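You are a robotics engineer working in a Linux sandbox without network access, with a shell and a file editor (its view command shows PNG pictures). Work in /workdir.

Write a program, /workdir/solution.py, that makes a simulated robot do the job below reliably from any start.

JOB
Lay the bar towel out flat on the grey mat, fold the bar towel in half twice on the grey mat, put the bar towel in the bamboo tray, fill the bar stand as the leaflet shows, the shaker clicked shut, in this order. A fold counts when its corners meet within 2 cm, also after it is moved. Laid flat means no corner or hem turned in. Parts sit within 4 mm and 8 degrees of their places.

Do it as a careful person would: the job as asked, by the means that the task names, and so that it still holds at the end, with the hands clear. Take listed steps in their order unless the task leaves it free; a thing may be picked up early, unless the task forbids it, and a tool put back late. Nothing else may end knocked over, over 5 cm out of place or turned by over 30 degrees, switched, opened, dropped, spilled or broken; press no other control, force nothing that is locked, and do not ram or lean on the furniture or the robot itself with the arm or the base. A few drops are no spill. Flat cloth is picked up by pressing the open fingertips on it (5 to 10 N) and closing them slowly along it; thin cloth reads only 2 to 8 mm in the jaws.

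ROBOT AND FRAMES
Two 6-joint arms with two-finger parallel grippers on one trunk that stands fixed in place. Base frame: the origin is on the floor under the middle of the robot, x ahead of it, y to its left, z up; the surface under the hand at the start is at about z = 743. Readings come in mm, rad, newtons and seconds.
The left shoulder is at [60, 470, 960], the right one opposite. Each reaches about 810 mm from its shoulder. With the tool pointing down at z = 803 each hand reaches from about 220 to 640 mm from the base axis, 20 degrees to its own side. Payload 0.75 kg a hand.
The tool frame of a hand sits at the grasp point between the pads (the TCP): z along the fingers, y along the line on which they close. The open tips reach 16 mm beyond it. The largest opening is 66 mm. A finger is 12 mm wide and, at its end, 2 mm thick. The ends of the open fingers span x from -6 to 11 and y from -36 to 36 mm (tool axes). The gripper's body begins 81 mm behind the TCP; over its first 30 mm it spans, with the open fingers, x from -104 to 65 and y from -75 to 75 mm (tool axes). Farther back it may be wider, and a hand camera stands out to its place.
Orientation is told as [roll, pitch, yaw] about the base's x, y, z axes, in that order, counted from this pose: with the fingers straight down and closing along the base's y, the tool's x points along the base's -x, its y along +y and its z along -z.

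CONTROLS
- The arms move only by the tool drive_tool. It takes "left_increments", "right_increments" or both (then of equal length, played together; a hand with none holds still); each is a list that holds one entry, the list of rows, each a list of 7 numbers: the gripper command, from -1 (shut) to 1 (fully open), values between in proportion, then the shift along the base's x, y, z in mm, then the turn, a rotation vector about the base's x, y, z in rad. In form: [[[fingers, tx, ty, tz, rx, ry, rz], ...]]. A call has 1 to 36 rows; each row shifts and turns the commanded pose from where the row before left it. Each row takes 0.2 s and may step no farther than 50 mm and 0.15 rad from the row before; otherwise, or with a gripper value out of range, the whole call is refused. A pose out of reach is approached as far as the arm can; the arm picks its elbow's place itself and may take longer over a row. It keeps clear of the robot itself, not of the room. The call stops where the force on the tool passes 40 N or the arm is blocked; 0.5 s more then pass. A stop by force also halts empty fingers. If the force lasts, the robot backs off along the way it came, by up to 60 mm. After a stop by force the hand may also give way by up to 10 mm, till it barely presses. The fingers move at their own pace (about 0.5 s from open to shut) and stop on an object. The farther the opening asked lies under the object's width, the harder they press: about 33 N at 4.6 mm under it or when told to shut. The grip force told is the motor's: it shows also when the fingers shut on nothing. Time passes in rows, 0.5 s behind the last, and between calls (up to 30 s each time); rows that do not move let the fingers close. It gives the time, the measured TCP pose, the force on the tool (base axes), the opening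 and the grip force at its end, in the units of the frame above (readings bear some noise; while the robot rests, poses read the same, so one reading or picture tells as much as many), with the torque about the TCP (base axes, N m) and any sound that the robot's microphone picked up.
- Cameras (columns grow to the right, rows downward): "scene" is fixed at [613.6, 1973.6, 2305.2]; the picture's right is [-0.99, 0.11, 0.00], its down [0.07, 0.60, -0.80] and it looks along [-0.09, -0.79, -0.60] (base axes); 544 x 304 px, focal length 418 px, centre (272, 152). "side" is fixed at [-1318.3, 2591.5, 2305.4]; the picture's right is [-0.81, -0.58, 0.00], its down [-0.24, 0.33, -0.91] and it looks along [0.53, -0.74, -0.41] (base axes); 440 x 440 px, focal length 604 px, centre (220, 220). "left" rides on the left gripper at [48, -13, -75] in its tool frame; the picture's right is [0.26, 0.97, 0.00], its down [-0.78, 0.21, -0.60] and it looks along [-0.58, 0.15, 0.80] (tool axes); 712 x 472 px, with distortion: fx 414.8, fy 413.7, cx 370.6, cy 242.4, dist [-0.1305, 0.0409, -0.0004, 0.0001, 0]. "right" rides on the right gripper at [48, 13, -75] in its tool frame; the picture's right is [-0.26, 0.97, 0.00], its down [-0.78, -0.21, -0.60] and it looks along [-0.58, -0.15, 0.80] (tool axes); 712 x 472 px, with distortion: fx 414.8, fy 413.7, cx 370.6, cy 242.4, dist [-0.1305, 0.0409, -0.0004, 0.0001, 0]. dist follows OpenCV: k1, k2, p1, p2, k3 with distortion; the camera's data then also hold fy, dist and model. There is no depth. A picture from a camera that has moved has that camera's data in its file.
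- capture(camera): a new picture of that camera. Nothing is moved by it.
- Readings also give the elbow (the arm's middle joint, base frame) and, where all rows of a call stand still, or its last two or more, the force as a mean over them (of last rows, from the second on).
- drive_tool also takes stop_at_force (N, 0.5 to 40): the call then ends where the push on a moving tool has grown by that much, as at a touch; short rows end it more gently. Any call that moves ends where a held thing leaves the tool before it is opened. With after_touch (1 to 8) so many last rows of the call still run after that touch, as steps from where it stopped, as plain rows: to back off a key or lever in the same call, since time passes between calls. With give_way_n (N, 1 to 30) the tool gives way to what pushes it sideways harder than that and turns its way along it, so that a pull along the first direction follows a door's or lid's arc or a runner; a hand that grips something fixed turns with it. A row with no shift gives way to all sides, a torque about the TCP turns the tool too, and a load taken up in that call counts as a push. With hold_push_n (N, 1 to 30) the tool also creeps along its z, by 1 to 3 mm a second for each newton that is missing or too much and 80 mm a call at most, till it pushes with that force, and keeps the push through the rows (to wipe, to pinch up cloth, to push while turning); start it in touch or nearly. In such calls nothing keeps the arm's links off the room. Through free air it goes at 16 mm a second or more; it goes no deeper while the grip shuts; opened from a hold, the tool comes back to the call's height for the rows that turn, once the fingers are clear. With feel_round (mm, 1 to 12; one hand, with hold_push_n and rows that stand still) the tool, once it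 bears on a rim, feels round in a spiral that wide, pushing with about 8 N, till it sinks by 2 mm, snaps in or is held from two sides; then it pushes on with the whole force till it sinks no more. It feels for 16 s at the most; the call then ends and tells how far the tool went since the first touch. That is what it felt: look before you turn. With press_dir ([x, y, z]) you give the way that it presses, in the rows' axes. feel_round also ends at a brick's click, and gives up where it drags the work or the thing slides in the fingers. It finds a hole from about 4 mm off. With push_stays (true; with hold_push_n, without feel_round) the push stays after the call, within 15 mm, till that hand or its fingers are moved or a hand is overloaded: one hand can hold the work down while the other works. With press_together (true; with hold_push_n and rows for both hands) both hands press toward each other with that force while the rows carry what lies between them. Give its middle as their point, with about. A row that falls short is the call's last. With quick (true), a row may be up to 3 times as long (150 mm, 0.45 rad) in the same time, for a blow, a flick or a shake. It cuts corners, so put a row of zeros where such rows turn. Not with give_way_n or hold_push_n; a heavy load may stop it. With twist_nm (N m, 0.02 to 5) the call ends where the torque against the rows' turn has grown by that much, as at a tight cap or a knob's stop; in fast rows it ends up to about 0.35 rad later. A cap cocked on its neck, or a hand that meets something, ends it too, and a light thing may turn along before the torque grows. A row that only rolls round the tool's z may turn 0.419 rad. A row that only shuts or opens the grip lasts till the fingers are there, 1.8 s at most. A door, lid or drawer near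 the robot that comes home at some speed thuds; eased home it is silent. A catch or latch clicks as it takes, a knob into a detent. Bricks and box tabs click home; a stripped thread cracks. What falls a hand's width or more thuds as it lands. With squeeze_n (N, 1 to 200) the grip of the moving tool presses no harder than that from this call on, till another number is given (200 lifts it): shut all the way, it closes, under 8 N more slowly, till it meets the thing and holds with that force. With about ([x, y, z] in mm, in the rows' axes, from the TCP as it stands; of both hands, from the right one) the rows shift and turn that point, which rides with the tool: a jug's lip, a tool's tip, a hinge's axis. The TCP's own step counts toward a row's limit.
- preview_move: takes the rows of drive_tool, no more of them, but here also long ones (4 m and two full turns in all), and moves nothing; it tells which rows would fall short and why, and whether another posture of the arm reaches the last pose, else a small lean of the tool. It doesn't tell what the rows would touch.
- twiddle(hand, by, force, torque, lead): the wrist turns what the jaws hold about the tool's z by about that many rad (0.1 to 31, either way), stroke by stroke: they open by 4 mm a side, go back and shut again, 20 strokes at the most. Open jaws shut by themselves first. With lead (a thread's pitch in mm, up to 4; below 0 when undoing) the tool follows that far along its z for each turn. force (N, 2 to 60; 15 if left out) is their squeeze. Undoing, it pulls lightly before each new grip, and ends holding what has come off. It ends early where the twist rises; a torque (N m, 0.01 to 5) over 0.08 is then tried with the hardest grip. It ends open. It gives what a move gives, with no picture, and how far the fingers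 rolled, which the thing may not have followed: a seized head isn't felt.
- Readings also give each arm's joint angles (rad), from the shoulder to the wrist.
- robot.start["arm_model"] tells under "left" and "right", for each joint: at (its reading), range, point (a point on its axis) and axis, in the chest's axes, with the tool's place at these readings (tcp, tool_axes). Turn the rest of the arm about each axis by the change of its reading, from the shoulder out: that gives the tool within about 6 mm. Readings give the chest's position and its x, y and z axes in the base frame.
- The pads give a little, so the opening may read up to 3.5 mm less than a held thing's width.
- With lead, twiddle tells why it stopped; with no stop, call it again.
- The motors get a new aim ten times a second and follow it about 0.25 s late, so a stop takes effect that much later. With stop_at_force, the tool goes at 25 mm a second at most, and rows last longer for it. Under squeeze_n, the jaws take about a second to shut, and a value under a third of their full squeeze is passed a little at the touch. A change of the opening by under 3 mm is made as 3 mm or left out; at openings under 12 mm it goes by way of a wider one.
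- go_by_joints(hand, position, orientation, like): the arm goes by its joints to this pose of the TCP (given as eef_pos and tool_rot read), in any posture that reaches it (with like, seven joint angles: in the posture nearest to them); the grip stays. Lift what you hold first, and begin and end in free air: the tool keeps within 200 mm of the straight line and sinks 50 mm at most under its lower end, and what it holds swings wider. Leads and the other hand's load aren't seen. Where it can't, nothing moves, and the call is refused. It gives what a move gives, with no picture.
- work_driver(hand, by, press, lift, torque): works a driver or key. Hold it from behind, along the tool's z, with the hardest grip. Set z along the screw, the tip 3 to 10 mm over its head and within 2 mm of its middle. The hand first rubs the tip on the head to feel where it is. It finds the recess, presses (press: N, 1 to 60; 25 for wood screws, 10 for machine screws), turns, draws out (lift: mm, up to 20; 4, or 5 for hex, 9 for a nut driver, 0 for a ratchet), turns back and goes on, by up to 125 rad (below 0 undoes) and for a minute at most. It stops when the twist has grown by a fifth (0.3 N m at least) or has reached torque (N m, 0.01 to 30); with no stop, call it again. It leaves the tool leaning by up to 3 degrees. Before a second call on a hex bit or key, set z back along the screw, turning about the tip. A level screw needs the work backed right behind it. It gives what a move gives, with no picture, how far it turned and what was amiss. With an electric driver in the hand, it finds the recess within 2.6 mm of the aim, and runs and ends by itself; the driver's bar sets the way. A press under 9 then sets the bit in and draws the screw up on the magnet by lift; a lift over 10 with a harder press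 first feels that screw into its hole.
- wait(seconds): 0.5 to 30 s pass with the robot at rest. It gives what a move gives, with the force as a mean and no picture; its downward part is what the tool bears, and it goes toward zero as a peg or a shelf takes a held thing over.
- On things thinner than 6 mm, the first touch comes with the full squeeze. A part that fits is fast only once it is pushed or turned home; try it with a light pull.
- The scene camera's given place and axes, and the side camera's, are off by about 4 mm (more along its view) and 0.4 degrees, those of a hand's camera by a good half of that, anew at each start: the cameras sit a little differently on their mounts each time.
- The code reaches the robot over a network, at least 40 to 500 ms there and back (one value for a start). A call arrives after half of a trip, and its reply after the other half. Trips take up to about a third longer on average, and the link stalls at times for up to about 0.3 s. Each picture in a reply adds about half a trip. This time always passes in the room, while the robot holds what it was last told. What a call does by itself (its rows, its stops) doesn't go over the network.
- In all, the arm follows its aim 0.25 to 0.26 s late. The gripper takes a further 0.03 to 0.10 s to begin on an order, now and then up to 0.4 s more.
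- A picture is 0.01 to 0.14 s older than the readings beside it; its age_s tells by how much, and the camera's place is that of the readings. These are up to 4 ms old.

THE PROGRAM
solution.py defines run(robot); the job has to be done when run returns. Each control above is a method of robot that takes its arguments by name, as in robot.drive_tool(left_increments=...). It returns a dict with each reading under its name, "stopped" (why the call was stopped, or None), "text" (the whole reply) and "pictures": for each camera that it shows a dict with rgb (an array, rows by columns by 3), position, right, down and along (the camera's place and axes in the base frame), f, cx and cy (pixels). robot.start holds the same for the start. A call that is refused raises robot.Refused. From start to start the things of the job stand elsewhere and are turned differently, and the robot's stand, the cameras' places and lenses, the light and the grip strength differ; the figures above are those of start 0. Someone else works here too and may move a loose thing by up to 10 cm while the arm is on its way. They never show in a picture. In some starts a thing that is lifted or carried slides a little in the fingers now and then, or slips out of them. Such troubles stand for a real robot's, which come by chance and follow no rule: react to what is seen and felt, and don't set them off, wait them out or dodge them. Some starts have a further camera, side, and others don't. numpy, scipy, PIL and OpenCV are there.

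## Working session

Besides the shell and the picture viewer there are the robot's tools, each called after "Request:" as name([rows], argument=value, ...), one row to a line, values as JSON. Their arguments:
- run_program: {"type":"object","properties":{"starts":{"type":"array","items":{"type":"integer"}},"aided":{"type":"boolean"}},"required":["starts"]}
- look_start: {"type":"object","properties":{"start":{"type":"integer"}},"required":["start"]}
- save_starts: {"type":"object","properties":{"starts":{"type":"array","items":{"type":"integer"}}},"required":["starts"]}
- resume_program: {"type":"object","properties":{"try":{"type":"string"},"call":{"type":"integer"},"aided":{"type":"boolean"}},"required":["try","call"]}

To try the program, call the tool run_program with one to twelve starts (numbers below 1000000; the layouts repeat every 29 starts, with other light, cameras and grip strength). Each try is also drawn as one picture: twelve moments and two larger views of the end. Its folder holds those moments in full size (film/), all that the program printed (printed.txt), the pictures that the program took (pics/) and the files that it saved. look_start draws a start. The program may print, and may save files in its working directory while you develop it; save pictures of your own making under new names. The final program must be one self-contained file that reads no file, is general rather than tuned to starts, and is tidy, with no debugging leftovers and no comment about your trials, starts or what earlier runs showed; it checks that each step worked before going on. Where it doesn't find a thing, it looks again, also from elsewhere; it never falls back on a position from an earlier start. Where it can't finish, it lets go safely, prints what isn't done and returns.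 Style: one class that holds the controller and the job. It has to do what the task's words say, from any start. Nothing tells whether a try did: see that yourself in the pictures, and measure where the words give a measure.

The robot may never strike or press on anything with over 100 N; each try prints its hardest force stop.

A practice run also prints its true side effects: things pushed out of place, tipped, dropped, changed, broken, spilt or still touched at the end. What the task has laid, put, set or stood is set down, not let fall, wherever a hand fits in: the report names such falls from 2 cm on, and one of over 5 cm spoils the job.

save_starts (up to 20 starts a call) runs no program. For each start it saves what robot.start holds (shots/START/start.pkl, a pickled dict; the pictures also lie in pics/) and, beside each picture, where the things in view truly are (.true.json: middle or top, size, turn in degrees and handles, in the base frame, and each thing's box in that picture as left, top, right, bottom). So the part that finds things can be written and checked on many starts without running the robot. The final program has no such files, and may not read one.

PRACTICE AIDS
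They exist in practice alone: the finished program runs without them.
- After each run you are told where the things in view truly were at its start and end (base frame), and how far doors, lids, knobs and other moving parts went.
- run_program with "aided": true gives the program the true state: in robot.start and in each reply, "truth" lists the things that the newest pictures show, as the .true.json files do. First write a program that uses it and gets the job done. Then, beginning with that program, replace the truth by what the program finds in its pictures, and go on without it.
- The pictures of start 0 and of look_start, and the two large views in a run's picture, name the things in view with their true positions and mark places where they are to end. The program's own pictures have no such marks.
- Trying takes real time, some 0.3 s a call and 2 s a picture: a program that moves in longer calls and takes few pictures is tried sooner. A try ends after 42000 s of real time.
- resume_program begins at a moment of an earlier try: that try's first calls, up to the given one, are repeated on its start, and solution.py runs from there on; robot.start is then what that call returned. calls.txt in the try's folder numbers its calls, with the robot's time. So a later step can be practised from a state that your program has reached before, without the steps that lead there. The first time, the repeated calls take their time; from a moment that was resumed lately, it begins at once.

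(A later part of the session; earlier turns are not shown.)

```bash
cd /workdir && cat src/30_cloth_vision.py src/90_main.py
```

```text
    # ------------------------------------------------------------------ seeing the towel

    def look_at(self, hand, target, heading, distance=450.0):
        """A picture of a place, as steeply from above as the arm allows, between its open fingers."""
        for lean in np.arange(-0.1, 0.95, 0.1):
            pose = self.viewing_pose(hand, target, attitude(heading, lean), distance)
            if self.reach(hand, pose) is not None:
                break
        self.opening[hand] = FULL_OPENING
        self.swing({hand: pose})
        return self.look(hand)

    def see_towel(self, view):
        """Add to a view what it shows of the towel on the table: its patch of the chart and its outline's corners."""
        seen = view["seen"] = chart(view, ~self.finger_shadow[view["hand"]], CLOTH_Z) > 0.99
        view["tint"] = np.minimum(chart(view, magenta(view["rgb"]), CLOTH_Z), 0.5)
        least = np.interp(chart(view, view["rgb"][..., 1], CLOTH_Z), [140, 210], [0.33, 0.2])
        purple = grow(grow((view["tint"] > least) & seen, -1), 1)
        towel = view["towel"] = ndimage.binary_fill_holes(largest_patch(grow(grow(purple, 9), -9)))
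        view.update(middle=None, corners=[])
        if towel.sum() > 1500:
            view["middle"] = chart_points(np.argwhere(towel), CLOTH_Z).mean(0)
            view["outline"] = outline(towel, CLOTH_Z)
            view["free"] = on_chart(grow(seen, -4), view["outline"]) > 0.5
            view["corners"] = list(self.outline_corners(view))
        return view

    @staticmethod
    def outline_corners(view):
        """The towel's own corners, lying flat, score high: square, straight, with a stripe along one side."""
        points = view["outline"]
        ahead, behind = np.roll(points, -22, 0) - points, np.roll(points, 22, 0) - points
        angles = (bearing(behind.T) - bearing(ahead.T)) % (2 * np.pi)
        sharpest = (angles < 2.4) & (angles == ndimage.minimum_filter1d(angles, 31, mode="wrap"))
        for i in np.flatnonzero(sharpest & ndimage.minimum_filter1d(view["free"], 41, mode="wrap")):
            lines = [fit_line(points[(i + way * np.arange(5, 35)) % len(points)]) for way in (1, -1)]
            middles, sides, scatter = map(np.array, zip(*lines))
            point = meet(middles, sides)[0]
            point = point if norm(point - points[i]) < 6 else points[i]
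            steps = np.arange(4.0, 38.0)[:, None]
            patch = on_chart(view["tint"], point + steps[:, None] * sides[0] + steps * sides[1])
            likeness, long, margin = max(
                (correlation(turned, -np.exp(-((steps.T - margin - off) / 4.5) ** 2) + 0 * steps), long, margin)
                for long, turned in enumerate((patch, patch.T)) for margin in STRIPE_MARGINS for off in (-1, 0, 1))
            yield {"point": point, "inward": turn(angles[i] / 2 * UP) @ unit(ahead[i]), "long": sides[long],
                   "short": sides[1 - long], "margin": margin,
                   "like": likeness, "cos": sides[0] @ sides[1], "scatter": scatter,  #DBG
                   "score": likeness - abs(sides[0] @ sides[1]) / 2 - scatter.max() / 6}

    @staticmethod
    def open_length(view, corner):
        """How far from a corner, along its hems, the stripes show that the towel lies flat and uncovered."""
        for length in range(40, 100, 5):
            depth = np.arange(5.0, length - 5)
            points = corner["point"] + np.outer(depth, corner["short"]) + np.outer(length - depth, corner["long"])
            off = (depth - corner["margin"] + 25 + np.arange(-3, 4)[:, None] * length / 80) % STRIPE_PITCH - 25
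            if max(correlation(on_chart(view["tint"], points), -np.exp(-(row / 4.5) ** 2)) for row in off) < 0.6:
                break
        return length

    @staticmethod
    def stripe_direction(view, around, radius):
        """The way that the towel's stripes mostly run near a point."""
        cells = np.argwhere(grow(view["towel"], -5))
        cells = tuple(cells[norm(chart_points(cells, around[2]) - around) < radius].T)
        slope = [ndimage.gaussian_filter(view["tint"], 2, order)[cells] for order in ((1, 0), (0, 1))]
        return compass(np.angle(((slope[0] + 1j * slope[1]) ** 2).sum()) / 2 + np.pi / 2)

    def find_towel(self):
        """A view that has the towel in its middle, wherever on the table it lies."""
        for x, y, heading in ((-30, -120, 1.3), (160, -360, 0.1), (0, 100, 1.3), (-40, -400, -0.3), (220, -100, 0.7),
                              (200, -560, -0.3)):
            view = self.see_towel(self.look_at("right", self.mat + [x, y, 0], heading))
            if view["middle"] is not None:
                beside = view["middle"][1] < self.mat[1] - 270
                heading = self.outward("right", view["middle"]) if beside else 1.3
                view = self.see_towel(self.look_at("right", view["middle"], heading))
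            if view["middle"] is not None:
                return view
        raise Trouble("the towel is not to be seen")

    def measure_towel(self, views):
        """How the towel lies, from two views from opposite sides: its rectangle, and how far each corner falls short."""
        one, other = views
        covered = (one["towel"] | ~one["seen"]) & (other["towel"] | ~other["seen"]) & (one["towel"] | other["towel"])
        if covered.sum() < 3000:
            return None
        points = chart_points(np.argwhere(covered), CLOTH_Z)
        middle, axes, size = rectangle(points)
        blunt = size.sum() / 2 - ((points - middle) @ axes @ [[1, 1, -1, -1], [1, -1, 1, -1], [0, 0, 0, 0]]).max(0)
        self.say('RECT', size.round(), blunt.max().round()); self.tw()  #DBG
        return {"points": points, "middle": middle, "axes": axes, "size": size, "blunt": blunt}

    @staticmethod
    def check_fold(towel, size, within=10):
        """Pass on a folded towel whose outline leaves no room for corners that lie apart."""
        if towel is None or (np.abs(towel["size"] - size) > within).any() or towel["blunt"].max() > 20:
            raise Trouble("the corners of the folded towel do not meet")
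        return towel

    def inspect_corner(self, hand, place):
        """Look closely at the corner of the towel's outline that lies near a place."""
        corners = self.see_towel(self.look_at(hand, place - [0, SIDE[hand] * 10, 0], -SIDE[hand] * 1.2, 260))["corners"]
        return max((corner for corner in corners if norm(corner["point"] - place) < 70),
                   key=lambda corner: 30 * corner["score"] - norm(corner["point"] - place),
                   default={"point": place, "score": -1.0})

    def inspect_hems(self, towel):
        """The corners of the laid towel's near (-1) and far (1) hem, by hand."""
        points = towel["points"]
        return {way: {hand: self.inspect_corner(hand, points[(points @ towel["axes"] @ [way, SIDE[hand], 0]).argmax()])
                      for hand in HANDS} for way in (-1, 1)}

    def lies_flat(self, towel, hems, within):
        """Whether the hems and all four corners lie where those of the whole towel belong, square on the mat."""
        points = np.array([corner["point"] for hem in hems.values() for corner in hem.values()])
        offsets = np.abs((points - points.mean(0)) @ towel["axes"])[:, :2] - TOWEL_HALF
        flaws = np.r_[offsets.ravel(), (towel["size"] - 2 * TOWEL_HALF) * [1.5, 1], 0.6 * towel["blunt"]]
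        self.say('flat?', [round(100 * c['score']) for h in hems.values() for c in h.values()], np.abs(offsets).max().round())  #DBG
        return np.abs(flaws).max() < within and (np.abs(points - self.mat)[:, :2] < MAT_HALF).all()

    def find_edge(self, hand, corner, along, inward, inset):
        """The point on a straight side of the towel at some distance from a corner of its outline, from a close look."""
        view = self.see_towel(self.look_at(hand, corner + inset / 2 * along, -SIDE[hand] * 1.25, 280))
        if view["middle"] is not None:
            points = on_level(view, project(view, view["outline"][view["free"]]), CLOTH_Z + 1) - corner
            run, depth = (points[norm(points) < 150] @ np.c_[along, inward]).T
            end = run[depth < 70].min(initial=np.inf)
            side = depth[(np.abs(run - end - max(inset, 24)) < 12) & (depth < 70)]
            if len(side) > 5:
                return corner + (end + inset) * along + np.median(side) * inward
        raise Trouble("the towel's edge is not where it should be")

    def survey_mat(self):
        """Look at the mat from both sides. Tells how the towel lies."""
        goals = {}
        for hand in HANDS:
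            for back in range(0, 160, 8):
                goals[hand] = self.mat + [-75, SIDE[hand] * (320 + back), 370 - back / 3], attitude(-SIDE[hand] * np.pi / 2)
                if self.reach(hand, goals[hand]) is not None:
                    break
        self.opening = dict.fromkeys(HANDS, FULL_OPENING)
        self.swing(goals)
        return self.measure_towel([self.see_towel(self.look(hand)) for hand in HANDS])

    def survey_strip(self, begin, length):
        """Look at the strip's left part, which begins near a point. Tells the pose of its far left corner."""
        view = self.see_towel(self.look_at("left", at_height(begin + [0, length / 2, 0], CLOTH_Z), -1.45, 220 + 0.6 * length))
        view["towel"][:, :int(begin[1] - CHART_ORIGIN[1])] = False
        self.swing({"left": self.resting_pose("left")})
        strip = self.check_fold(self.measure_towel([view, view]), [TOWEL_HALF[0] - 2, length], [12, 45])
        return strip["middle"] + strip["axes"][:, :2] @ strip["size"] / 2, strip["axes"]

    def see_tray(self, view):
        """The best match in a view for the tray's rim, a thin bright line on wood: its strength, middle and yaw."""
        light = cv2.GaussianBlur(np.log(chart(view, view["rgb"][..., 1], TRAY_RIM_Z) + 15), (0, 0), 1.2)
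        wood = (view["rgb"][..., 0] > 1.2 * view["rgb"][..., 2]) & ~self.finger_shadow[view["hand"]]
        layers = np.dstack([light, chart(view, wood, TRAY_RIM_Z)])[::2, ::2]
        half = np.round((TRAY_HALF + 3) / 2).astype(int)
        matches = []
        for degrees in np.arange(-90, 90, 1.5):
            warp = cv2.getRotationMatrix2D((175, 125), -degrees, 1) + [[0, 0, 25], [0, 0, 75]]
            light, wood = np.moveaxis(cv2.warpAffine(layers, warp, (400, 400)), 2, 0)
            sides = []
            for axis in (0, 1):
                ridge = light - np.maximum(np.roll(light, 3, axis), np.roll(light, -3, axis))
                line = ndimage.uniform_filter1d(np.clip(ridge / 0.1, 0, 1) * wood, 2 * half[1 - axis] - 12, 1 - axis)
                sides += [np.roll(line, way * half[axis], axis) for way in (1, -1)]
            match = np.sort(sides, axis=0)[:3].mean(0)
            row, column = np.unravel_index(match.argmax(), match.shape)
            cell = 2 * cv2.invertAffineTransform(warp) @ [column, row, 1]
            matches.append((match.max(), chart_points(cell[None, ::-1], TRAY_Z)[0], np.radians(degrees)))
        return max(matches, key=lambda match: match[0])

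    def find_tray(self):
        """Note the pose of the tray's floor, with y along its long sides."""
        for x, y, heading in ((-60, -400, -0.5), (-60, -400, 0.6), (60, -420, 0.0), (-40, -520, -0.3), (0, -280, 0.6)):
            view = self.look_at("right", self.mat + [x, y, 0], heading, 480)
            strength, middle, yaw = self.see_tray(view)
            self.say('tray', strength, middle, yaw)  #DBG
            if strength > 0.3:
                self.tray = middle, turn(yaw * UP)
                return
        raise Trouble("the bamboo tray is not to be seen")

    def survey_tray(self):
        return self.measure_towel([self.see_towel(self.look_at("right", self.tray[0], heading, 330)) for heading in (-1.5, 1.5)])

    # ------------------------------------------------------------------ the job

    def clear_hands(self):
        self.set_fingers(HANDS, FULL_OPENING, 3)
        self.clear_hand()
        self.swing({hand: self.resting_pose(hand) for hand in HANDS})

    def work(self):
        undone = {"the towel is not folded and in the tray": self.put_towel_away,
                  "the bar stand is not filled": self.fill_stand}
        try:
            self.calibrate()
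            self.survey_bar()
            self.find_tray()
            for message, step in list(undone.items()):
                step()
                del undone[message]
        except (Trouble, self.robot.Refused) as trouble:
            print(f"Not done: {', and '.join(undone)}, because {trouble}.")
        self.clear_hands()


def run(robot):
    Bartender(robot).work()
```

```bash
cd /workdir && cat src/05_funcs.py src/10_arm.py
```

```text
class Trouble(Exception):
    """A step of the job cannot be carried out."""


def norm(v):
    return np.linalg.norm(v, axis=-1)


def unit(v):
    v = np.asarray(v, float)
    return v / np.maximum(np.linalg.norm(v, axis=-1, keepdims=True), 1e-12)


def turn(vector):
    return Rotation.from_rotvec(vector).as_matrix()


def turn_vector(matrix):
    return Rotation.from_matrix(matrix).as_rotvec()


def wrap(angle):
    return (angle + np.pi) % (2 * np.pi) - np.pi


def bearing(v):
    return np.arctan2(v[1], v[0])


def compass(angle):
    return np.stack([np.cos(angle), np.sin(angle), np.zeros_like(angle)], axis=-1)


def at_height(point, z):
    return np.array([point[0], point[1], z], float)


def attitude(heading, lean=0.0, spin=0.0):
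    """Tool rotation with the fingers swung by lean from straight down toward heading, then spun about them."""
    return turn(heading * UP) @ turn([0.0, -lean, 0.0]) @ FINGERS_DOWN @ turn(-spin * UP)


def increments(poses):
    """Rows of shift and turn that lead through poses."""
    return np.array([np.r_[b[0] - a[0], turn_vector(b[1] @ a[1].T)] for a, b in zip(poses, poses[1:])])


def pressing(force):
    """The options of a move during which the tool presses down."""
    return {"hold_push_n": force, "press_dir": [0, 0, -1]}


def sample(image, pixels):
    """Interpolated values of a one-channel image at (column, row) places of any shape."""
    return ndimage.map_coordinates(image, [pixels[..., 1], pixels[..., 0]], order=1, mode="nearest")


def soften(residuals, scale):
    """Residuals under a Cauchy loss, so that outliers weigh little in a least-squares fit."""
    return np.sign(residuals) * scale * np.sqrt(np.log1p((residuals / scale) ** 2))


def correlation(a, b):
    return unit((a - a.mean()).ravel()) @ unit((b - b.mean()).ravel())


def lens_rays(view, pixels):
    """Rays through pixels, in the camera's axes."""
    pixels = np.asarray(pixels, float).reshape(-1, 1, 2)
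    if not len(pixels):
        return np.zeros((0, 3))
    matrix = np.array([[view["f"], 0, view["cx"]], [0, view["fy"], view["cy"]], [0, 0, 1]])
    flat = cv2.undistortPointsIter(pixels, matrix, np.asarray(view["dist"]), None, None, (3, 20, 1e-6))
    return np.c_[flat.reshape(-1, 2), np.ones(len(pixels))]


def rays(view, pixels):
    return unit(lens_rays(view, pixels) @ view["axes"].T)


def on_level(view, pixels, z):
    """Where the rays through pixels meet the level plane at height z."""
    ray = rays(view, pixels)
    return view["eye"] + ray * ((z - view["eye"][2]) / np.minimum(ray[:, 2], -1e-3))[:, None]


def project(view, points):
    """Pixels of points; those behind the camera or far beside its view land well outside the picture."""
    local = (np.asarray(points, float) - view["eye"]) @ view["axes"]
    flat = np.clip(local[..., :2] / np.maximum(local[..., 2:], 1e-3), -3, 3)
    x, y = flat[..., 0], flat[..., 1]
    k1, k2, p1, p2, k3 = view["dist"]
    r2 = x * x + y * y
    radial = 1 + r2 * (k1 + r2 * (k2 + r2 * k3))
    u = x * radial + 2 * p1 * x * y + p2 * (r2 + 2 * x * x)
    v = y * radial + p1 * (r2 + 2 * y * y) + 2 * p2 * x * y
    return np.stack([view["f"] * u + view["cx"], view["fy"] * v + view["cy"]], axis=-1)


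def in_picture(view, pixels, margin=4):
    size = np.array(view["rgb"].shape[1::-1])
    return ((pixels >= margin) & (pixels < size - margin)).all(axis=-1)


def meet(origins, directions):
    """The point nearest to several rays, and its largest distance from them."""
    across = np.eye(3) - np.einsum("ni,nj->nij", directions, directions)
    point = np.linalg.lstsq(across.sum(0), np.einsum("nij,nj->i", across, origins), rcond=None)[0]
    return point, norm(np.einsum("nij,nj->ni", across, point - np.asarray(origins))).max()


def disc(radius):
    return cv2.getStructuringElement(cv2.MORPH_ELLIPSE, (2 * radius + 1, 2 * radius + 1))


def grow(mask, radius):
    """Dilate a mask, or erode it for a negative radius."""
    change = cv2.dilate if radius > 0 else cv2.erode
    return change(mask.astype(np.uint8), disc(abs(radius))) > 0


def magenta(rgb):
    """How far a colour lies from green: high for the towel, near zero for greys, low for wood, lowest for gold."""
    image = np.log(cv2.GaussianBlur(rgb.astype(np.float32), (0, 0), 0.8) + 15)
    return image[..., 0] + image[..., 2] - 2 * image[..., 1]


def chart(view, image, z):
    """A picture redrawn on the level plane at height z, indexed by x and y in mm from CHART_ORIGIN."""
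    x, y = np.mgrid[:CHART_SIZE[0] // 4, :CHART_SIZE[1] // 4] * 4 + 1.5
    pixels = project(view, np.dstack([x, y, np.full(x.shape, z)]) + CHART_ORIGIN).astype(np.float32)
    return cv2.remap(image.astype(np.float32), cv2.resize(pixels, CHART_SIZE[::-1]), None, cv2.INTER_LINEAR)


def on_chart(image, points):
    return sample(image.astype(np.float32, copy=False), (np.asarray(points) - CHART_ORIGIN)[..., 1::-1])


def chart_points(cells, z):
    return np.c_[cells, np.full(len(cells), z)] + CHART_ORIGIN


def largest_patch(mask):
    labels, count = ndimage.label(mask)
    return labels == 1 + np.bincount(labels.ravel())[1:].argmax() if count else mask


def fit_line(points):
    """Middle and direction (from the first point toward the last) of a line through points, and their scatter."""
    middle = points.mean(0)
    _, spread, axes = np.linalg.svd(points - middle, full_matrices=False)
    return middle, axes[0] * np.sign(axes[0] @ (points[-1] - points[0]) + 1e-9), spread[1] / np.sqrt(len(points))


def outline(mask, z):
    """Points 1 mm apart, anticlockwise around a patch of the chart."""
    contour = max(cv2.findContours(mask.astype(np.uint8), cv2.RETR_EXTERNAL, cv2.CHAIN_APPROX_NONE)[0], key=len)
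    cells = ndimage.gaussian_filter1d(contour[:, 0, ::-1].astype(float), 1.5, axis=0, mode="wrap")
    length = np.r_[0, np.cumsum(norm(np.diff(cells, axis=0)))]
    return chart_points(np.column_stack([np.interp(np.arange(length[-1]), length, column) for column in cells.T]), z)


def rectangle(points):
    """Middle, axes (nearest to the base's) and size of a patch that is about rectangular."""
    angle = np.radians(cv2.minAreaRect(points[:, :2].astype(np.float32))[2])
    axes = turn(wrap(4 * angle) / 4 * UP)
    low, high = np.percentile(points @ axes, [2, 98], axis=0)
    return axes @ (low + high) / 2, axes, (high - low)[:2] / 0.96


def depth_in(profile, points):
    """How far points lie inside a round part, given in the part's own axes; negative outside."""
    heights, radii = profile.T
    inward = np.interp(points[..., 2], heights, radii) - norm(points[..., :2])
    level = np.minimum(points[..., 2] - heights[0], heights[-1] - points[..., 2])
    return np.where(np.maximum(inward, level) < 0, -np.hypot(inward, level), np.minimum(inward, level))


def hidden_by(profile, eye, points, behind=False):
    """Whether a round part lies on the lines of sight before points, or also behind them; all in the part's axes."""
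    way = unit(points - eye)
    size = profile[-1, 0] / 2 + 20
    lengths = (way @ (profile[-1, 0] / 2 * UP - eye))[:, None] + np.linspace(-size, size, 50)
    inside = depth_in(profile, eye + lengths[..., None] * way[:, None]) > 0.3
    return (inside & (behind | (lengths < norm(points - eye)[:, None]))).any(1)


def ring(height, radius):
    """Points about 4 mm apart on a level circle, and its tangents there."""
    angles = np.linspace(0, 2 * np.pi, int(1.6 * radius), endpoint=False)
    return radius * compass(angles) + height * UP, compass(angles + np.pi / 2)


def silhouette(profile, eye):
    """Points and tangents of a round part's outline and top rim as seen from an eye, in the part's axes."""
    pieces = [ring(*vertex) for vertex in profile[::-1]]
    for (z0, r0), (z1, r1) in zip(profile, profile[1:]):
        cosine = (r0 + (r1 - r0) / (z1 - z0) * (eye[2] - z0)) / norm(eye[:2])
        for way in (1, -1) if abs(cosine) < 1 else ():
            out = compass(bearing(eye) + way * np.arccos(cosine))
            line = np.linspace(r0 * out + z0 * UP, r1 * out + z1 * UP, int((z1 - z0) / 5) + 2)
            pieces.append((line, np.tile(unit(line[1] - line[0]), (len(line), 1))))
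    points, tangents = map(np.concatenate, zip(*pieces))
    keep = ~hidden_by(profile, eye, points, True) | (points[:, 2] == min(profile[-1, 0], eye[2]))
    return points[keep], tangents[keep]


def hand_shape(opening):
    """Points on the fingers and on the front faces of the gripper's body and cameras, in the tool frame."""
    points = []
    for z in np.linspace(-81, 16, 15):
        low, high, thick = (np.interp(z, [-55, -12, 16], ends) for ends in ([-30, -12, -2], [30, 14, 9], [22, 13, 3]))
        points += [(x, side * (opening / 2 + y), z) for x in np.linspace(low, high, 5) for y in (1.6 - z / 10, thick)
                   for side in (1, -1)]
    for low, high, half, z in ((-28, 28, 75, -81), (35, 68, 35, -72), (-110, -40, 25, -100)):
        points += [(x, y, z) for x in np.linspace(low, high, 6) for y in np.linspace(-half, half, half // 6 + 1)]
    return np.array(points)


def placed(pose, points):
    return pose[0] + points @ pose[1].T


def raised(pose, height):
    return pose[0] + height * UP, pose[1]


def lowest_tip(lean):
    """The point in the tool frame with which leaning fingers touch a level surface."""
    return TIP + [np.clip(25 * lean, -5, 5), 0, 0]


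def slanted(tip, roll, spin=0.0, lean=0.0, yaw=0.0, opening=0.0):
    """A pose with the fingers swung to the left by roll and ahead by lean, and the lower fingertip at a point.

    Without spin the fingers close along y, with a quarter turn along x.
    """
    rotation = turn(yaw * UP) @ turn([roll, 0, 0]) @ attitude(0.0, lean, -spin)
    return tip - rotation @ (TIP - [0, opening / 2, 0]), rotation


def slow_closing(opening):
    return np.r_[[opening] * 6, np.arange(opening - 7, 5, -7), 0, 0]


def edge_pose(point, inward, rotation, thickness, opening):
    """A pose with the inner fingertip at a point on cloth of some thickness, and the outer one down on the mat."""
    roll = min(thickness / max(opening, 14), EDGE_ROLL)
    rolled = turn(roll * np.cross(inward, UP)) @ rotation
    tip = at_height(point, MAT_Z) + max(opening, 10) / 2 * (roll * UP - inward)
    return tip - rolled @ lowest_tip(-rotation[2, 0]), rolled


def grip_pose(name, foot, heading, lean):
    rotation = attitude(heading, lean)
    return foot + GRIPS[name][0] * UP - rotation @ PAD, rotation


def grip_width(name):
    return 2 * np.interp(GRIPS[name][0] + 3, *PROFILES[name].T)


class Bartender:
    """Controls the two arms and does the job."""

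    def __init__(self, robot):
        self.robot = robot
        self.now = robot.start
        self.arm = {hand: self.read_arm(robot.start, hand) for hand in HANDS}
        self.error = {hand: np.zeros(len(ARM_ERROR)) for hand in HANDS}
        self.slack = {hand: np.zeros(6) for hand in HANDS}
        self.opening = {hand: FULL_OPENING for hand in HANDS}
        self.mount = {hand: self.read_mount(robot.start, hand) for hand in HANDS}
        self.finger_shadow = {}
        self.mat = None
        self.mat_yaw = 0.0
        self.dice = np.random.default_rng(0)
        self.inset = {}
        self.last_grips = []
        self.parts = {}
        self.tray = None
        self.stand = None
        self.seated = []
        self.held = None
        self.clicks = 0
        #INIT

    # ------------------------------------------------------------------ kinematics

    @staticmethod
    def read_arm(start, hand):
        model = start["arm_model"][hand]
        chest = np.array(start["chest position"])
        return {"at": np.array(model["at"])[JOINTS], "range": np.array(model["range"])[JOINTS],
                "points": np.array(model["point"])[JOINTS] + chest, "axes": unit(np.array(model["axis"])[JOINTS]),
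                "tcp": np.array(model["tcp"]) + chest,
                "tool": Rotation.from_matrix(np.array(model["tool_axes"]).T).as_matrix()}

    @staticmethod
    def read_pose(reply, hand):
        rotation = Rotation.from_euler("xyz", reply[hand + "_tool_rot"]).as_matrix() @ FINGERS_DOWN
        return np.array(reply[hand + "_eef_pos"], float), rotation

    def read_mount(self, start, hand):
        picture = start["pictures"][hand]
        position, rotation = self.read_pose(start, hand)
        axes = Rotation.from_matrix(np.c_[picture["right"], picture["down"], picture["along"]]).as_matrix()
        return rotation.T @ (picture["position"] - position), rotation.T @ axes

    def chain(self, hand, joints):
        """The arm as its motors tell it: TCP, tool rotation, and a point and the axis of each joint."""
        arm = self.arm[hand]
        steps = turn(arm["axes"] * (joints - arm["at"])[:, None])
        rotation, shift = np.eye(3), np.zeros(3)
        points, axes = np.empty((6, 3)), np.empty((6, 3))
        for i, step in enumerate(steps):
            points[i] = rotation @ arm["points"][i] + shift
            axes[i] = rotation @ arm["axes"][i]
            rotation = rotation @ step
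            shift = points[i] - rotation @ arm["points"][i]
        return rotation @ arm["tcp"] + shift, rotation @ arm["tool"], points, axes

    def weight_torque(self, hand, joints):
        _, rotation, points, axes = self.chain(hand, joints)
        centres = np.array([points[1:3].mean(0), points[[2, 4]].mean(0), points[4] + rotation @ [10, 0, 80]])
        borne = np.array([0.8, 0.7, 0.8]) * (np.arange(6)[:, None] <= [1, 2, 5])
        lever = borne @ centres - borne.sum(1)[:, None] * points
        return 9.81e-3 * (lever[:, 0] * axes[:, 1] - lever[:, 1] * axes[:, 0])

    def invert(self, hand, pose, joints):
        """Refine joint angles at which the chain nearly takes a pose."""
        for _ in range(2):
            position, rotation, points, axes = self.chain(hand, joints)
            miss = np.r_[(pose[0] - position) / 300, turn_vector(pose[1] @ rotation.T)]
            jacobian = np.c_[np.cross(axes, position - points) / 300, axes]
            joints = joints + np.linalg.solve(jacobian @ jacobian.T + 2e-3 * np.eye(6), jacobian @ miss)
        return joints

    def joints(self, hand):
        return self.invert(hand, self.read_pose(self.now, hand), np.array(self.now[hand + "_joint angles"])[JOINTS])

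    def true_pose(self, hand, joints, error=None, torque=None):
        error = self.error[hand] if error is None else error
        torque = self.weight_torque(hand, joints) if torque is None else torque
        position, rotation, _, _ = self.chain(hand, joints + error[:6] + error[6:12] * torque)
        return position + error[12:], rotation

    def pose(self, hand):
        return self.true_pose(hand, self.joints(hand))

    def tip(self, hand):
        position, rotation = self.pose(hand)
        return position + rotation @ TIP

    def shoulder(self, hand):
        return self.arm[hand]["points"][1]

    def outward(self, hand, point):
        """Heading from a hand's shoulder to a point."""
        return bearing(np.asarray(point)[:2] - self.shoulder(hand)[:2])

    def posture(self, hand, pose, near=None):
        """Closed-form joint angles with the elbow up, and the forearm rolled least or nearest to given angles."""
        arm = self.arm[hand]
        shoulder, elbow, wrist = arm["points"][[1, 2, 4]]
        upper, lower = norm(elbow - shoulder), norm(wrist - elbow)

        def arm_angles(span):
            length = norm(span)
            lift = np.arccos((upper ** 2 + length ** 2 - lower ** 2) / (2 * upper * length))
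            bend = np.arccos((length ** 2 - upper ** 2 - lower ** 2) / (2 * upper * lower))
            return np.array([arm["axes"][0, 2] * bearing(span), np.arccos(span[2] / length) - lift, bend])

        span = pose[0] - norm(arm["tcp"] - wrist) * pose[1][:, 2] - shoulder
        if not 130 < norm(span) < upper + lower - (7 if near is None else 2):
            return None
        joints = np.r_[arm["at"][:3] + arm_angles(span) - arm_angles(wrist - shoulder), 0, 0, 0]
        _, rotation, _, axes = self.chain(hand, joints)
        frame = np.c_[axes[3], axes[4], np.cross(axes[3], axes[4])]
        m = frame.T @ pose[1] @ rotation.T @ frame
        roll, pitch, spin = np.arctan2(m[1, 0], -m[2, 0]), np.arccos(min(m[0, 0], 1)), np.arctan2(m[0, 1], m[0, 2])
        if abs(wrap(roll - (0 if near is None else near[3]))) > np.pi / 2:
            roll, pitch, spin = wrap(roll + np.pi), -pitch, wrap(spin + np.pi)
        joints[3:] = roll, pitch, spin * np.sign(axes[3] @ axes[5])
        return joints

    def reach(self, hand, pose, near=None):
        """Joint readings at which the hand truly takes a pose, or None if it cannot with ease."""
        error = self.error[hand]
        joints = self.posture(hand, (pose[0] - error[12:], pose[1]), near)
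        low, high = (self.arm[hand]["range"] + [0.1, -0.1]).T
        if joints is None or (joints < low).any() or (joints > high).any():
            return None
        exact = self.invert(hand, (pose[0] - error[12:], pose[1]), joints)
        return exact - error[:6] - error[6:12] * self.weight_torque(hand, exact)

    def in_reach(self, hand, pose, rises):
        """Whether a hand can take a pose at several heights, without a flip of its wrist between them."""
        postures = [self.reach(hand, raised(pose, rise)) for rise in rises]
        return all(joints is not None for joints in postures) and np.ptp(postures, axis=0).max() < 1

    def aloft(self, hand, point, rotation=None, spare=8.0):
        """A pose at a point in the air, tipped outward no more than it takes to get there with some reach to spare."""
        point = np.asarray(point, float)
        outward = self.outward(hand, point)
        for tilt in np.arange(0.0, 1.3, 0.05):
            tipped = turn(tilt * compass(outward - np.pi / 2)) @ (attitude(outward) if rotation is None else rotation)
            if self.reach(hand, (point + spare * unit(point - self.shoulder(hand)), tipped)) is not None:
                break
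        return point, tipped

    # ------------------------------------------------------------------ motion

    def gap(self, hand):
        return self.now[hand + "_finger_gap"]

    def force(self, hand):
        return np.array(self.now.get(hand + "_mean force", self.now[hand + "_contact_force"]))

    def drive(self, steps, openings=None, **options):
        """Send rows of (shift, turn) for one or both hands. Tells why they were stopped, if they were."""
        rows, before = {}, {hand: self.joints(hand) for hand in steps}
        for hand, step in steps.items():
            wanted = np.broadcast_to((openings or {}).get(hand, self.opening[hand]), len(step))
            rows[hand] = np.c_[np.clip(wanted / FULL_OPENING * 2 - 1, -1, 1), step]
            self.opening[hand] = float(wanted[-1])
        for first in range(0, max(map(len, rows.values())), 36):
            batch = {hand + "_increments": [row[first:first + 36].tolist()] for hand, row in rows.items()}
            self.now = self.robot.drive_tool(**batch, **options)
            self.clicks += any(sound in str(self.now.get("heard")) for sound in ("snap", "click"))
            if self.now["stopped"]:
                break
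        for hand, joints in before.items():
            moved = self.joints(hand) - joints
            self.slack[hand] = np.where(np.abs(moved) > 0.008, np.sign(moved), self.slack[hand])
        return self.now["stopped"]

    def aim_of(self, hand, joints, slack):
        """The commanded pose that holds the joints there, against their friction and the arm's weight."""
        torque = self.weight_torque(hand, joints)
        return self.chain(hand, joints + slack * (JOINT_PLAY + LOAD_PLAY * np.abs(torque)) - JOINT_GIVE * torque)[:2]

    def follow(self, tracks, openings=None, **options):
        """Lead the joints through equally long lists of angles, taking up their play on the way."""
        steps, slack = {}, dict(self.slack)
        for hand, track in tracks.items():
            last = self.joints(hand)
            aims = [self.aim_of(hand, last, slack[hand])]
            for joints in track:
                slack[hand] = np.clip(slack[hand] + (joints - last) * 4 / JOINT_PLAY, -1, 1)
                aims.append(self.aim_of(hand, joints, slack[hand]))
                last = joints
            steps[hand] = increments(aims)
        sizes = [np.maximum(norm(step[:, :3]) / 49, norm(step[:, 3:]) / 0.147) for step in steps.values()]
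        pieces = np.max(sizes, axis=0).astype(int) + 1
        stopped = self.drive({hand: np.repeat(step / pieces[:, None], pieces, axis=0) for hand, step in steps.items()},
                             {hand: np.repeat(row, pieces) for hand, row in (openings or {}).items()}, **options)
        self.slack = slack
        return stopped

    def glide(self, paths, step=35.0, **options):
        """Move hands in straight lines through equally long lists of poses, by about step each row."""
        last = {hand: self.pose(hand) for hand in paths}
        tracks = {hand: [self.joints(hand)] for hand in paths}
        for poses in zip(*paths.values()):
            legs = {hand: (pose[0] - last[hand][0], turn_vector(pose[1] @ last[hand][1].T))
                    for hand, pose in zip(paths, poses)}
            count = int(max(max(norm(shift) / step, norm(spin) / max(0.13, step / 330)) for shift, spin in legs.values())) + 1
            for hand, (shift, spin) in legs.items():
                for part in np.arange(1, count + 1) / count:
                    pose = last[hand][0] + part * shift, turn(part * spin) @ last[hand][1]
                    joints = self.reach(hand, pose, tracks[hand][-1])
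                    if joints is None and part < 1:
                        nearer = pose[0] + 12 * unit(self.shoulder(hand) - pose[0])
                        joints = self.reach(hand, (nearer, pose[1]), tracks[hand][-1])
                    if joints is None:
                        raise Trouble(f"the {hand} hand cannot reach {np.round(pose[0])}")
                    tracks[hand].append(joints)
            last = dict(zip(paths, poses))
        return self.follow({hand: track[1:] for hand, track in tracks.items()}, **options)

    def swing(self, goals, **options):
        """Move hands through free air by evenly turning their joints."""
        ends, count = {}, 1
        for hand, pose in goals.items():
            ends[hand] = self.reach(hand, pose)
            if ends[hand] is None:
                raise Trouble(f"the {hand} hand cannot reach {np.round(pose[0])}")
            count = max(count, int(np.abs(ends[hand] - self.joints(hand)).max() / 0.14) + 1,
                        int(norm(pose[0] - self.pose(hand)[0]) / 40) + 1)
        return self.follow({hand: np.linspace(self.joints(hand), end, count + 1)[1:] for hand, end in ends.items()},
                           **options)

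    def settle(self, goals, within=1.5, tries=3):
        """Correct what the soft joints left undone."""
        for _ in range(tries):
            off = {hand: [pose] for hand, pose in goals.items() if norm(self.pose(hand)[0] - pose[0]) > within}
            if not off:
                return
            self.glide(off)

    def shift(self, hands, offset, **options):
        poses = {hand: self.pose(hand) for hand in hands}
        return self.glide({hand: [(pose[0] + offset, pose[1])] for hand, pose in poses.items()}, **options)

    def set_fingers(self, hands, opening, rows):
        for _ in range(2):
            ramps = {hand: np.linspace(self.gap(hand), opening, rows + 1)[1:] for hand in hands}
            if not self.drive({hand: np.zeros((rows, 6)) for hand in hands}, ramps):
                return

    def pause(self, seconds):
        self.now = self.robot.wait(seconds=seconds)
```

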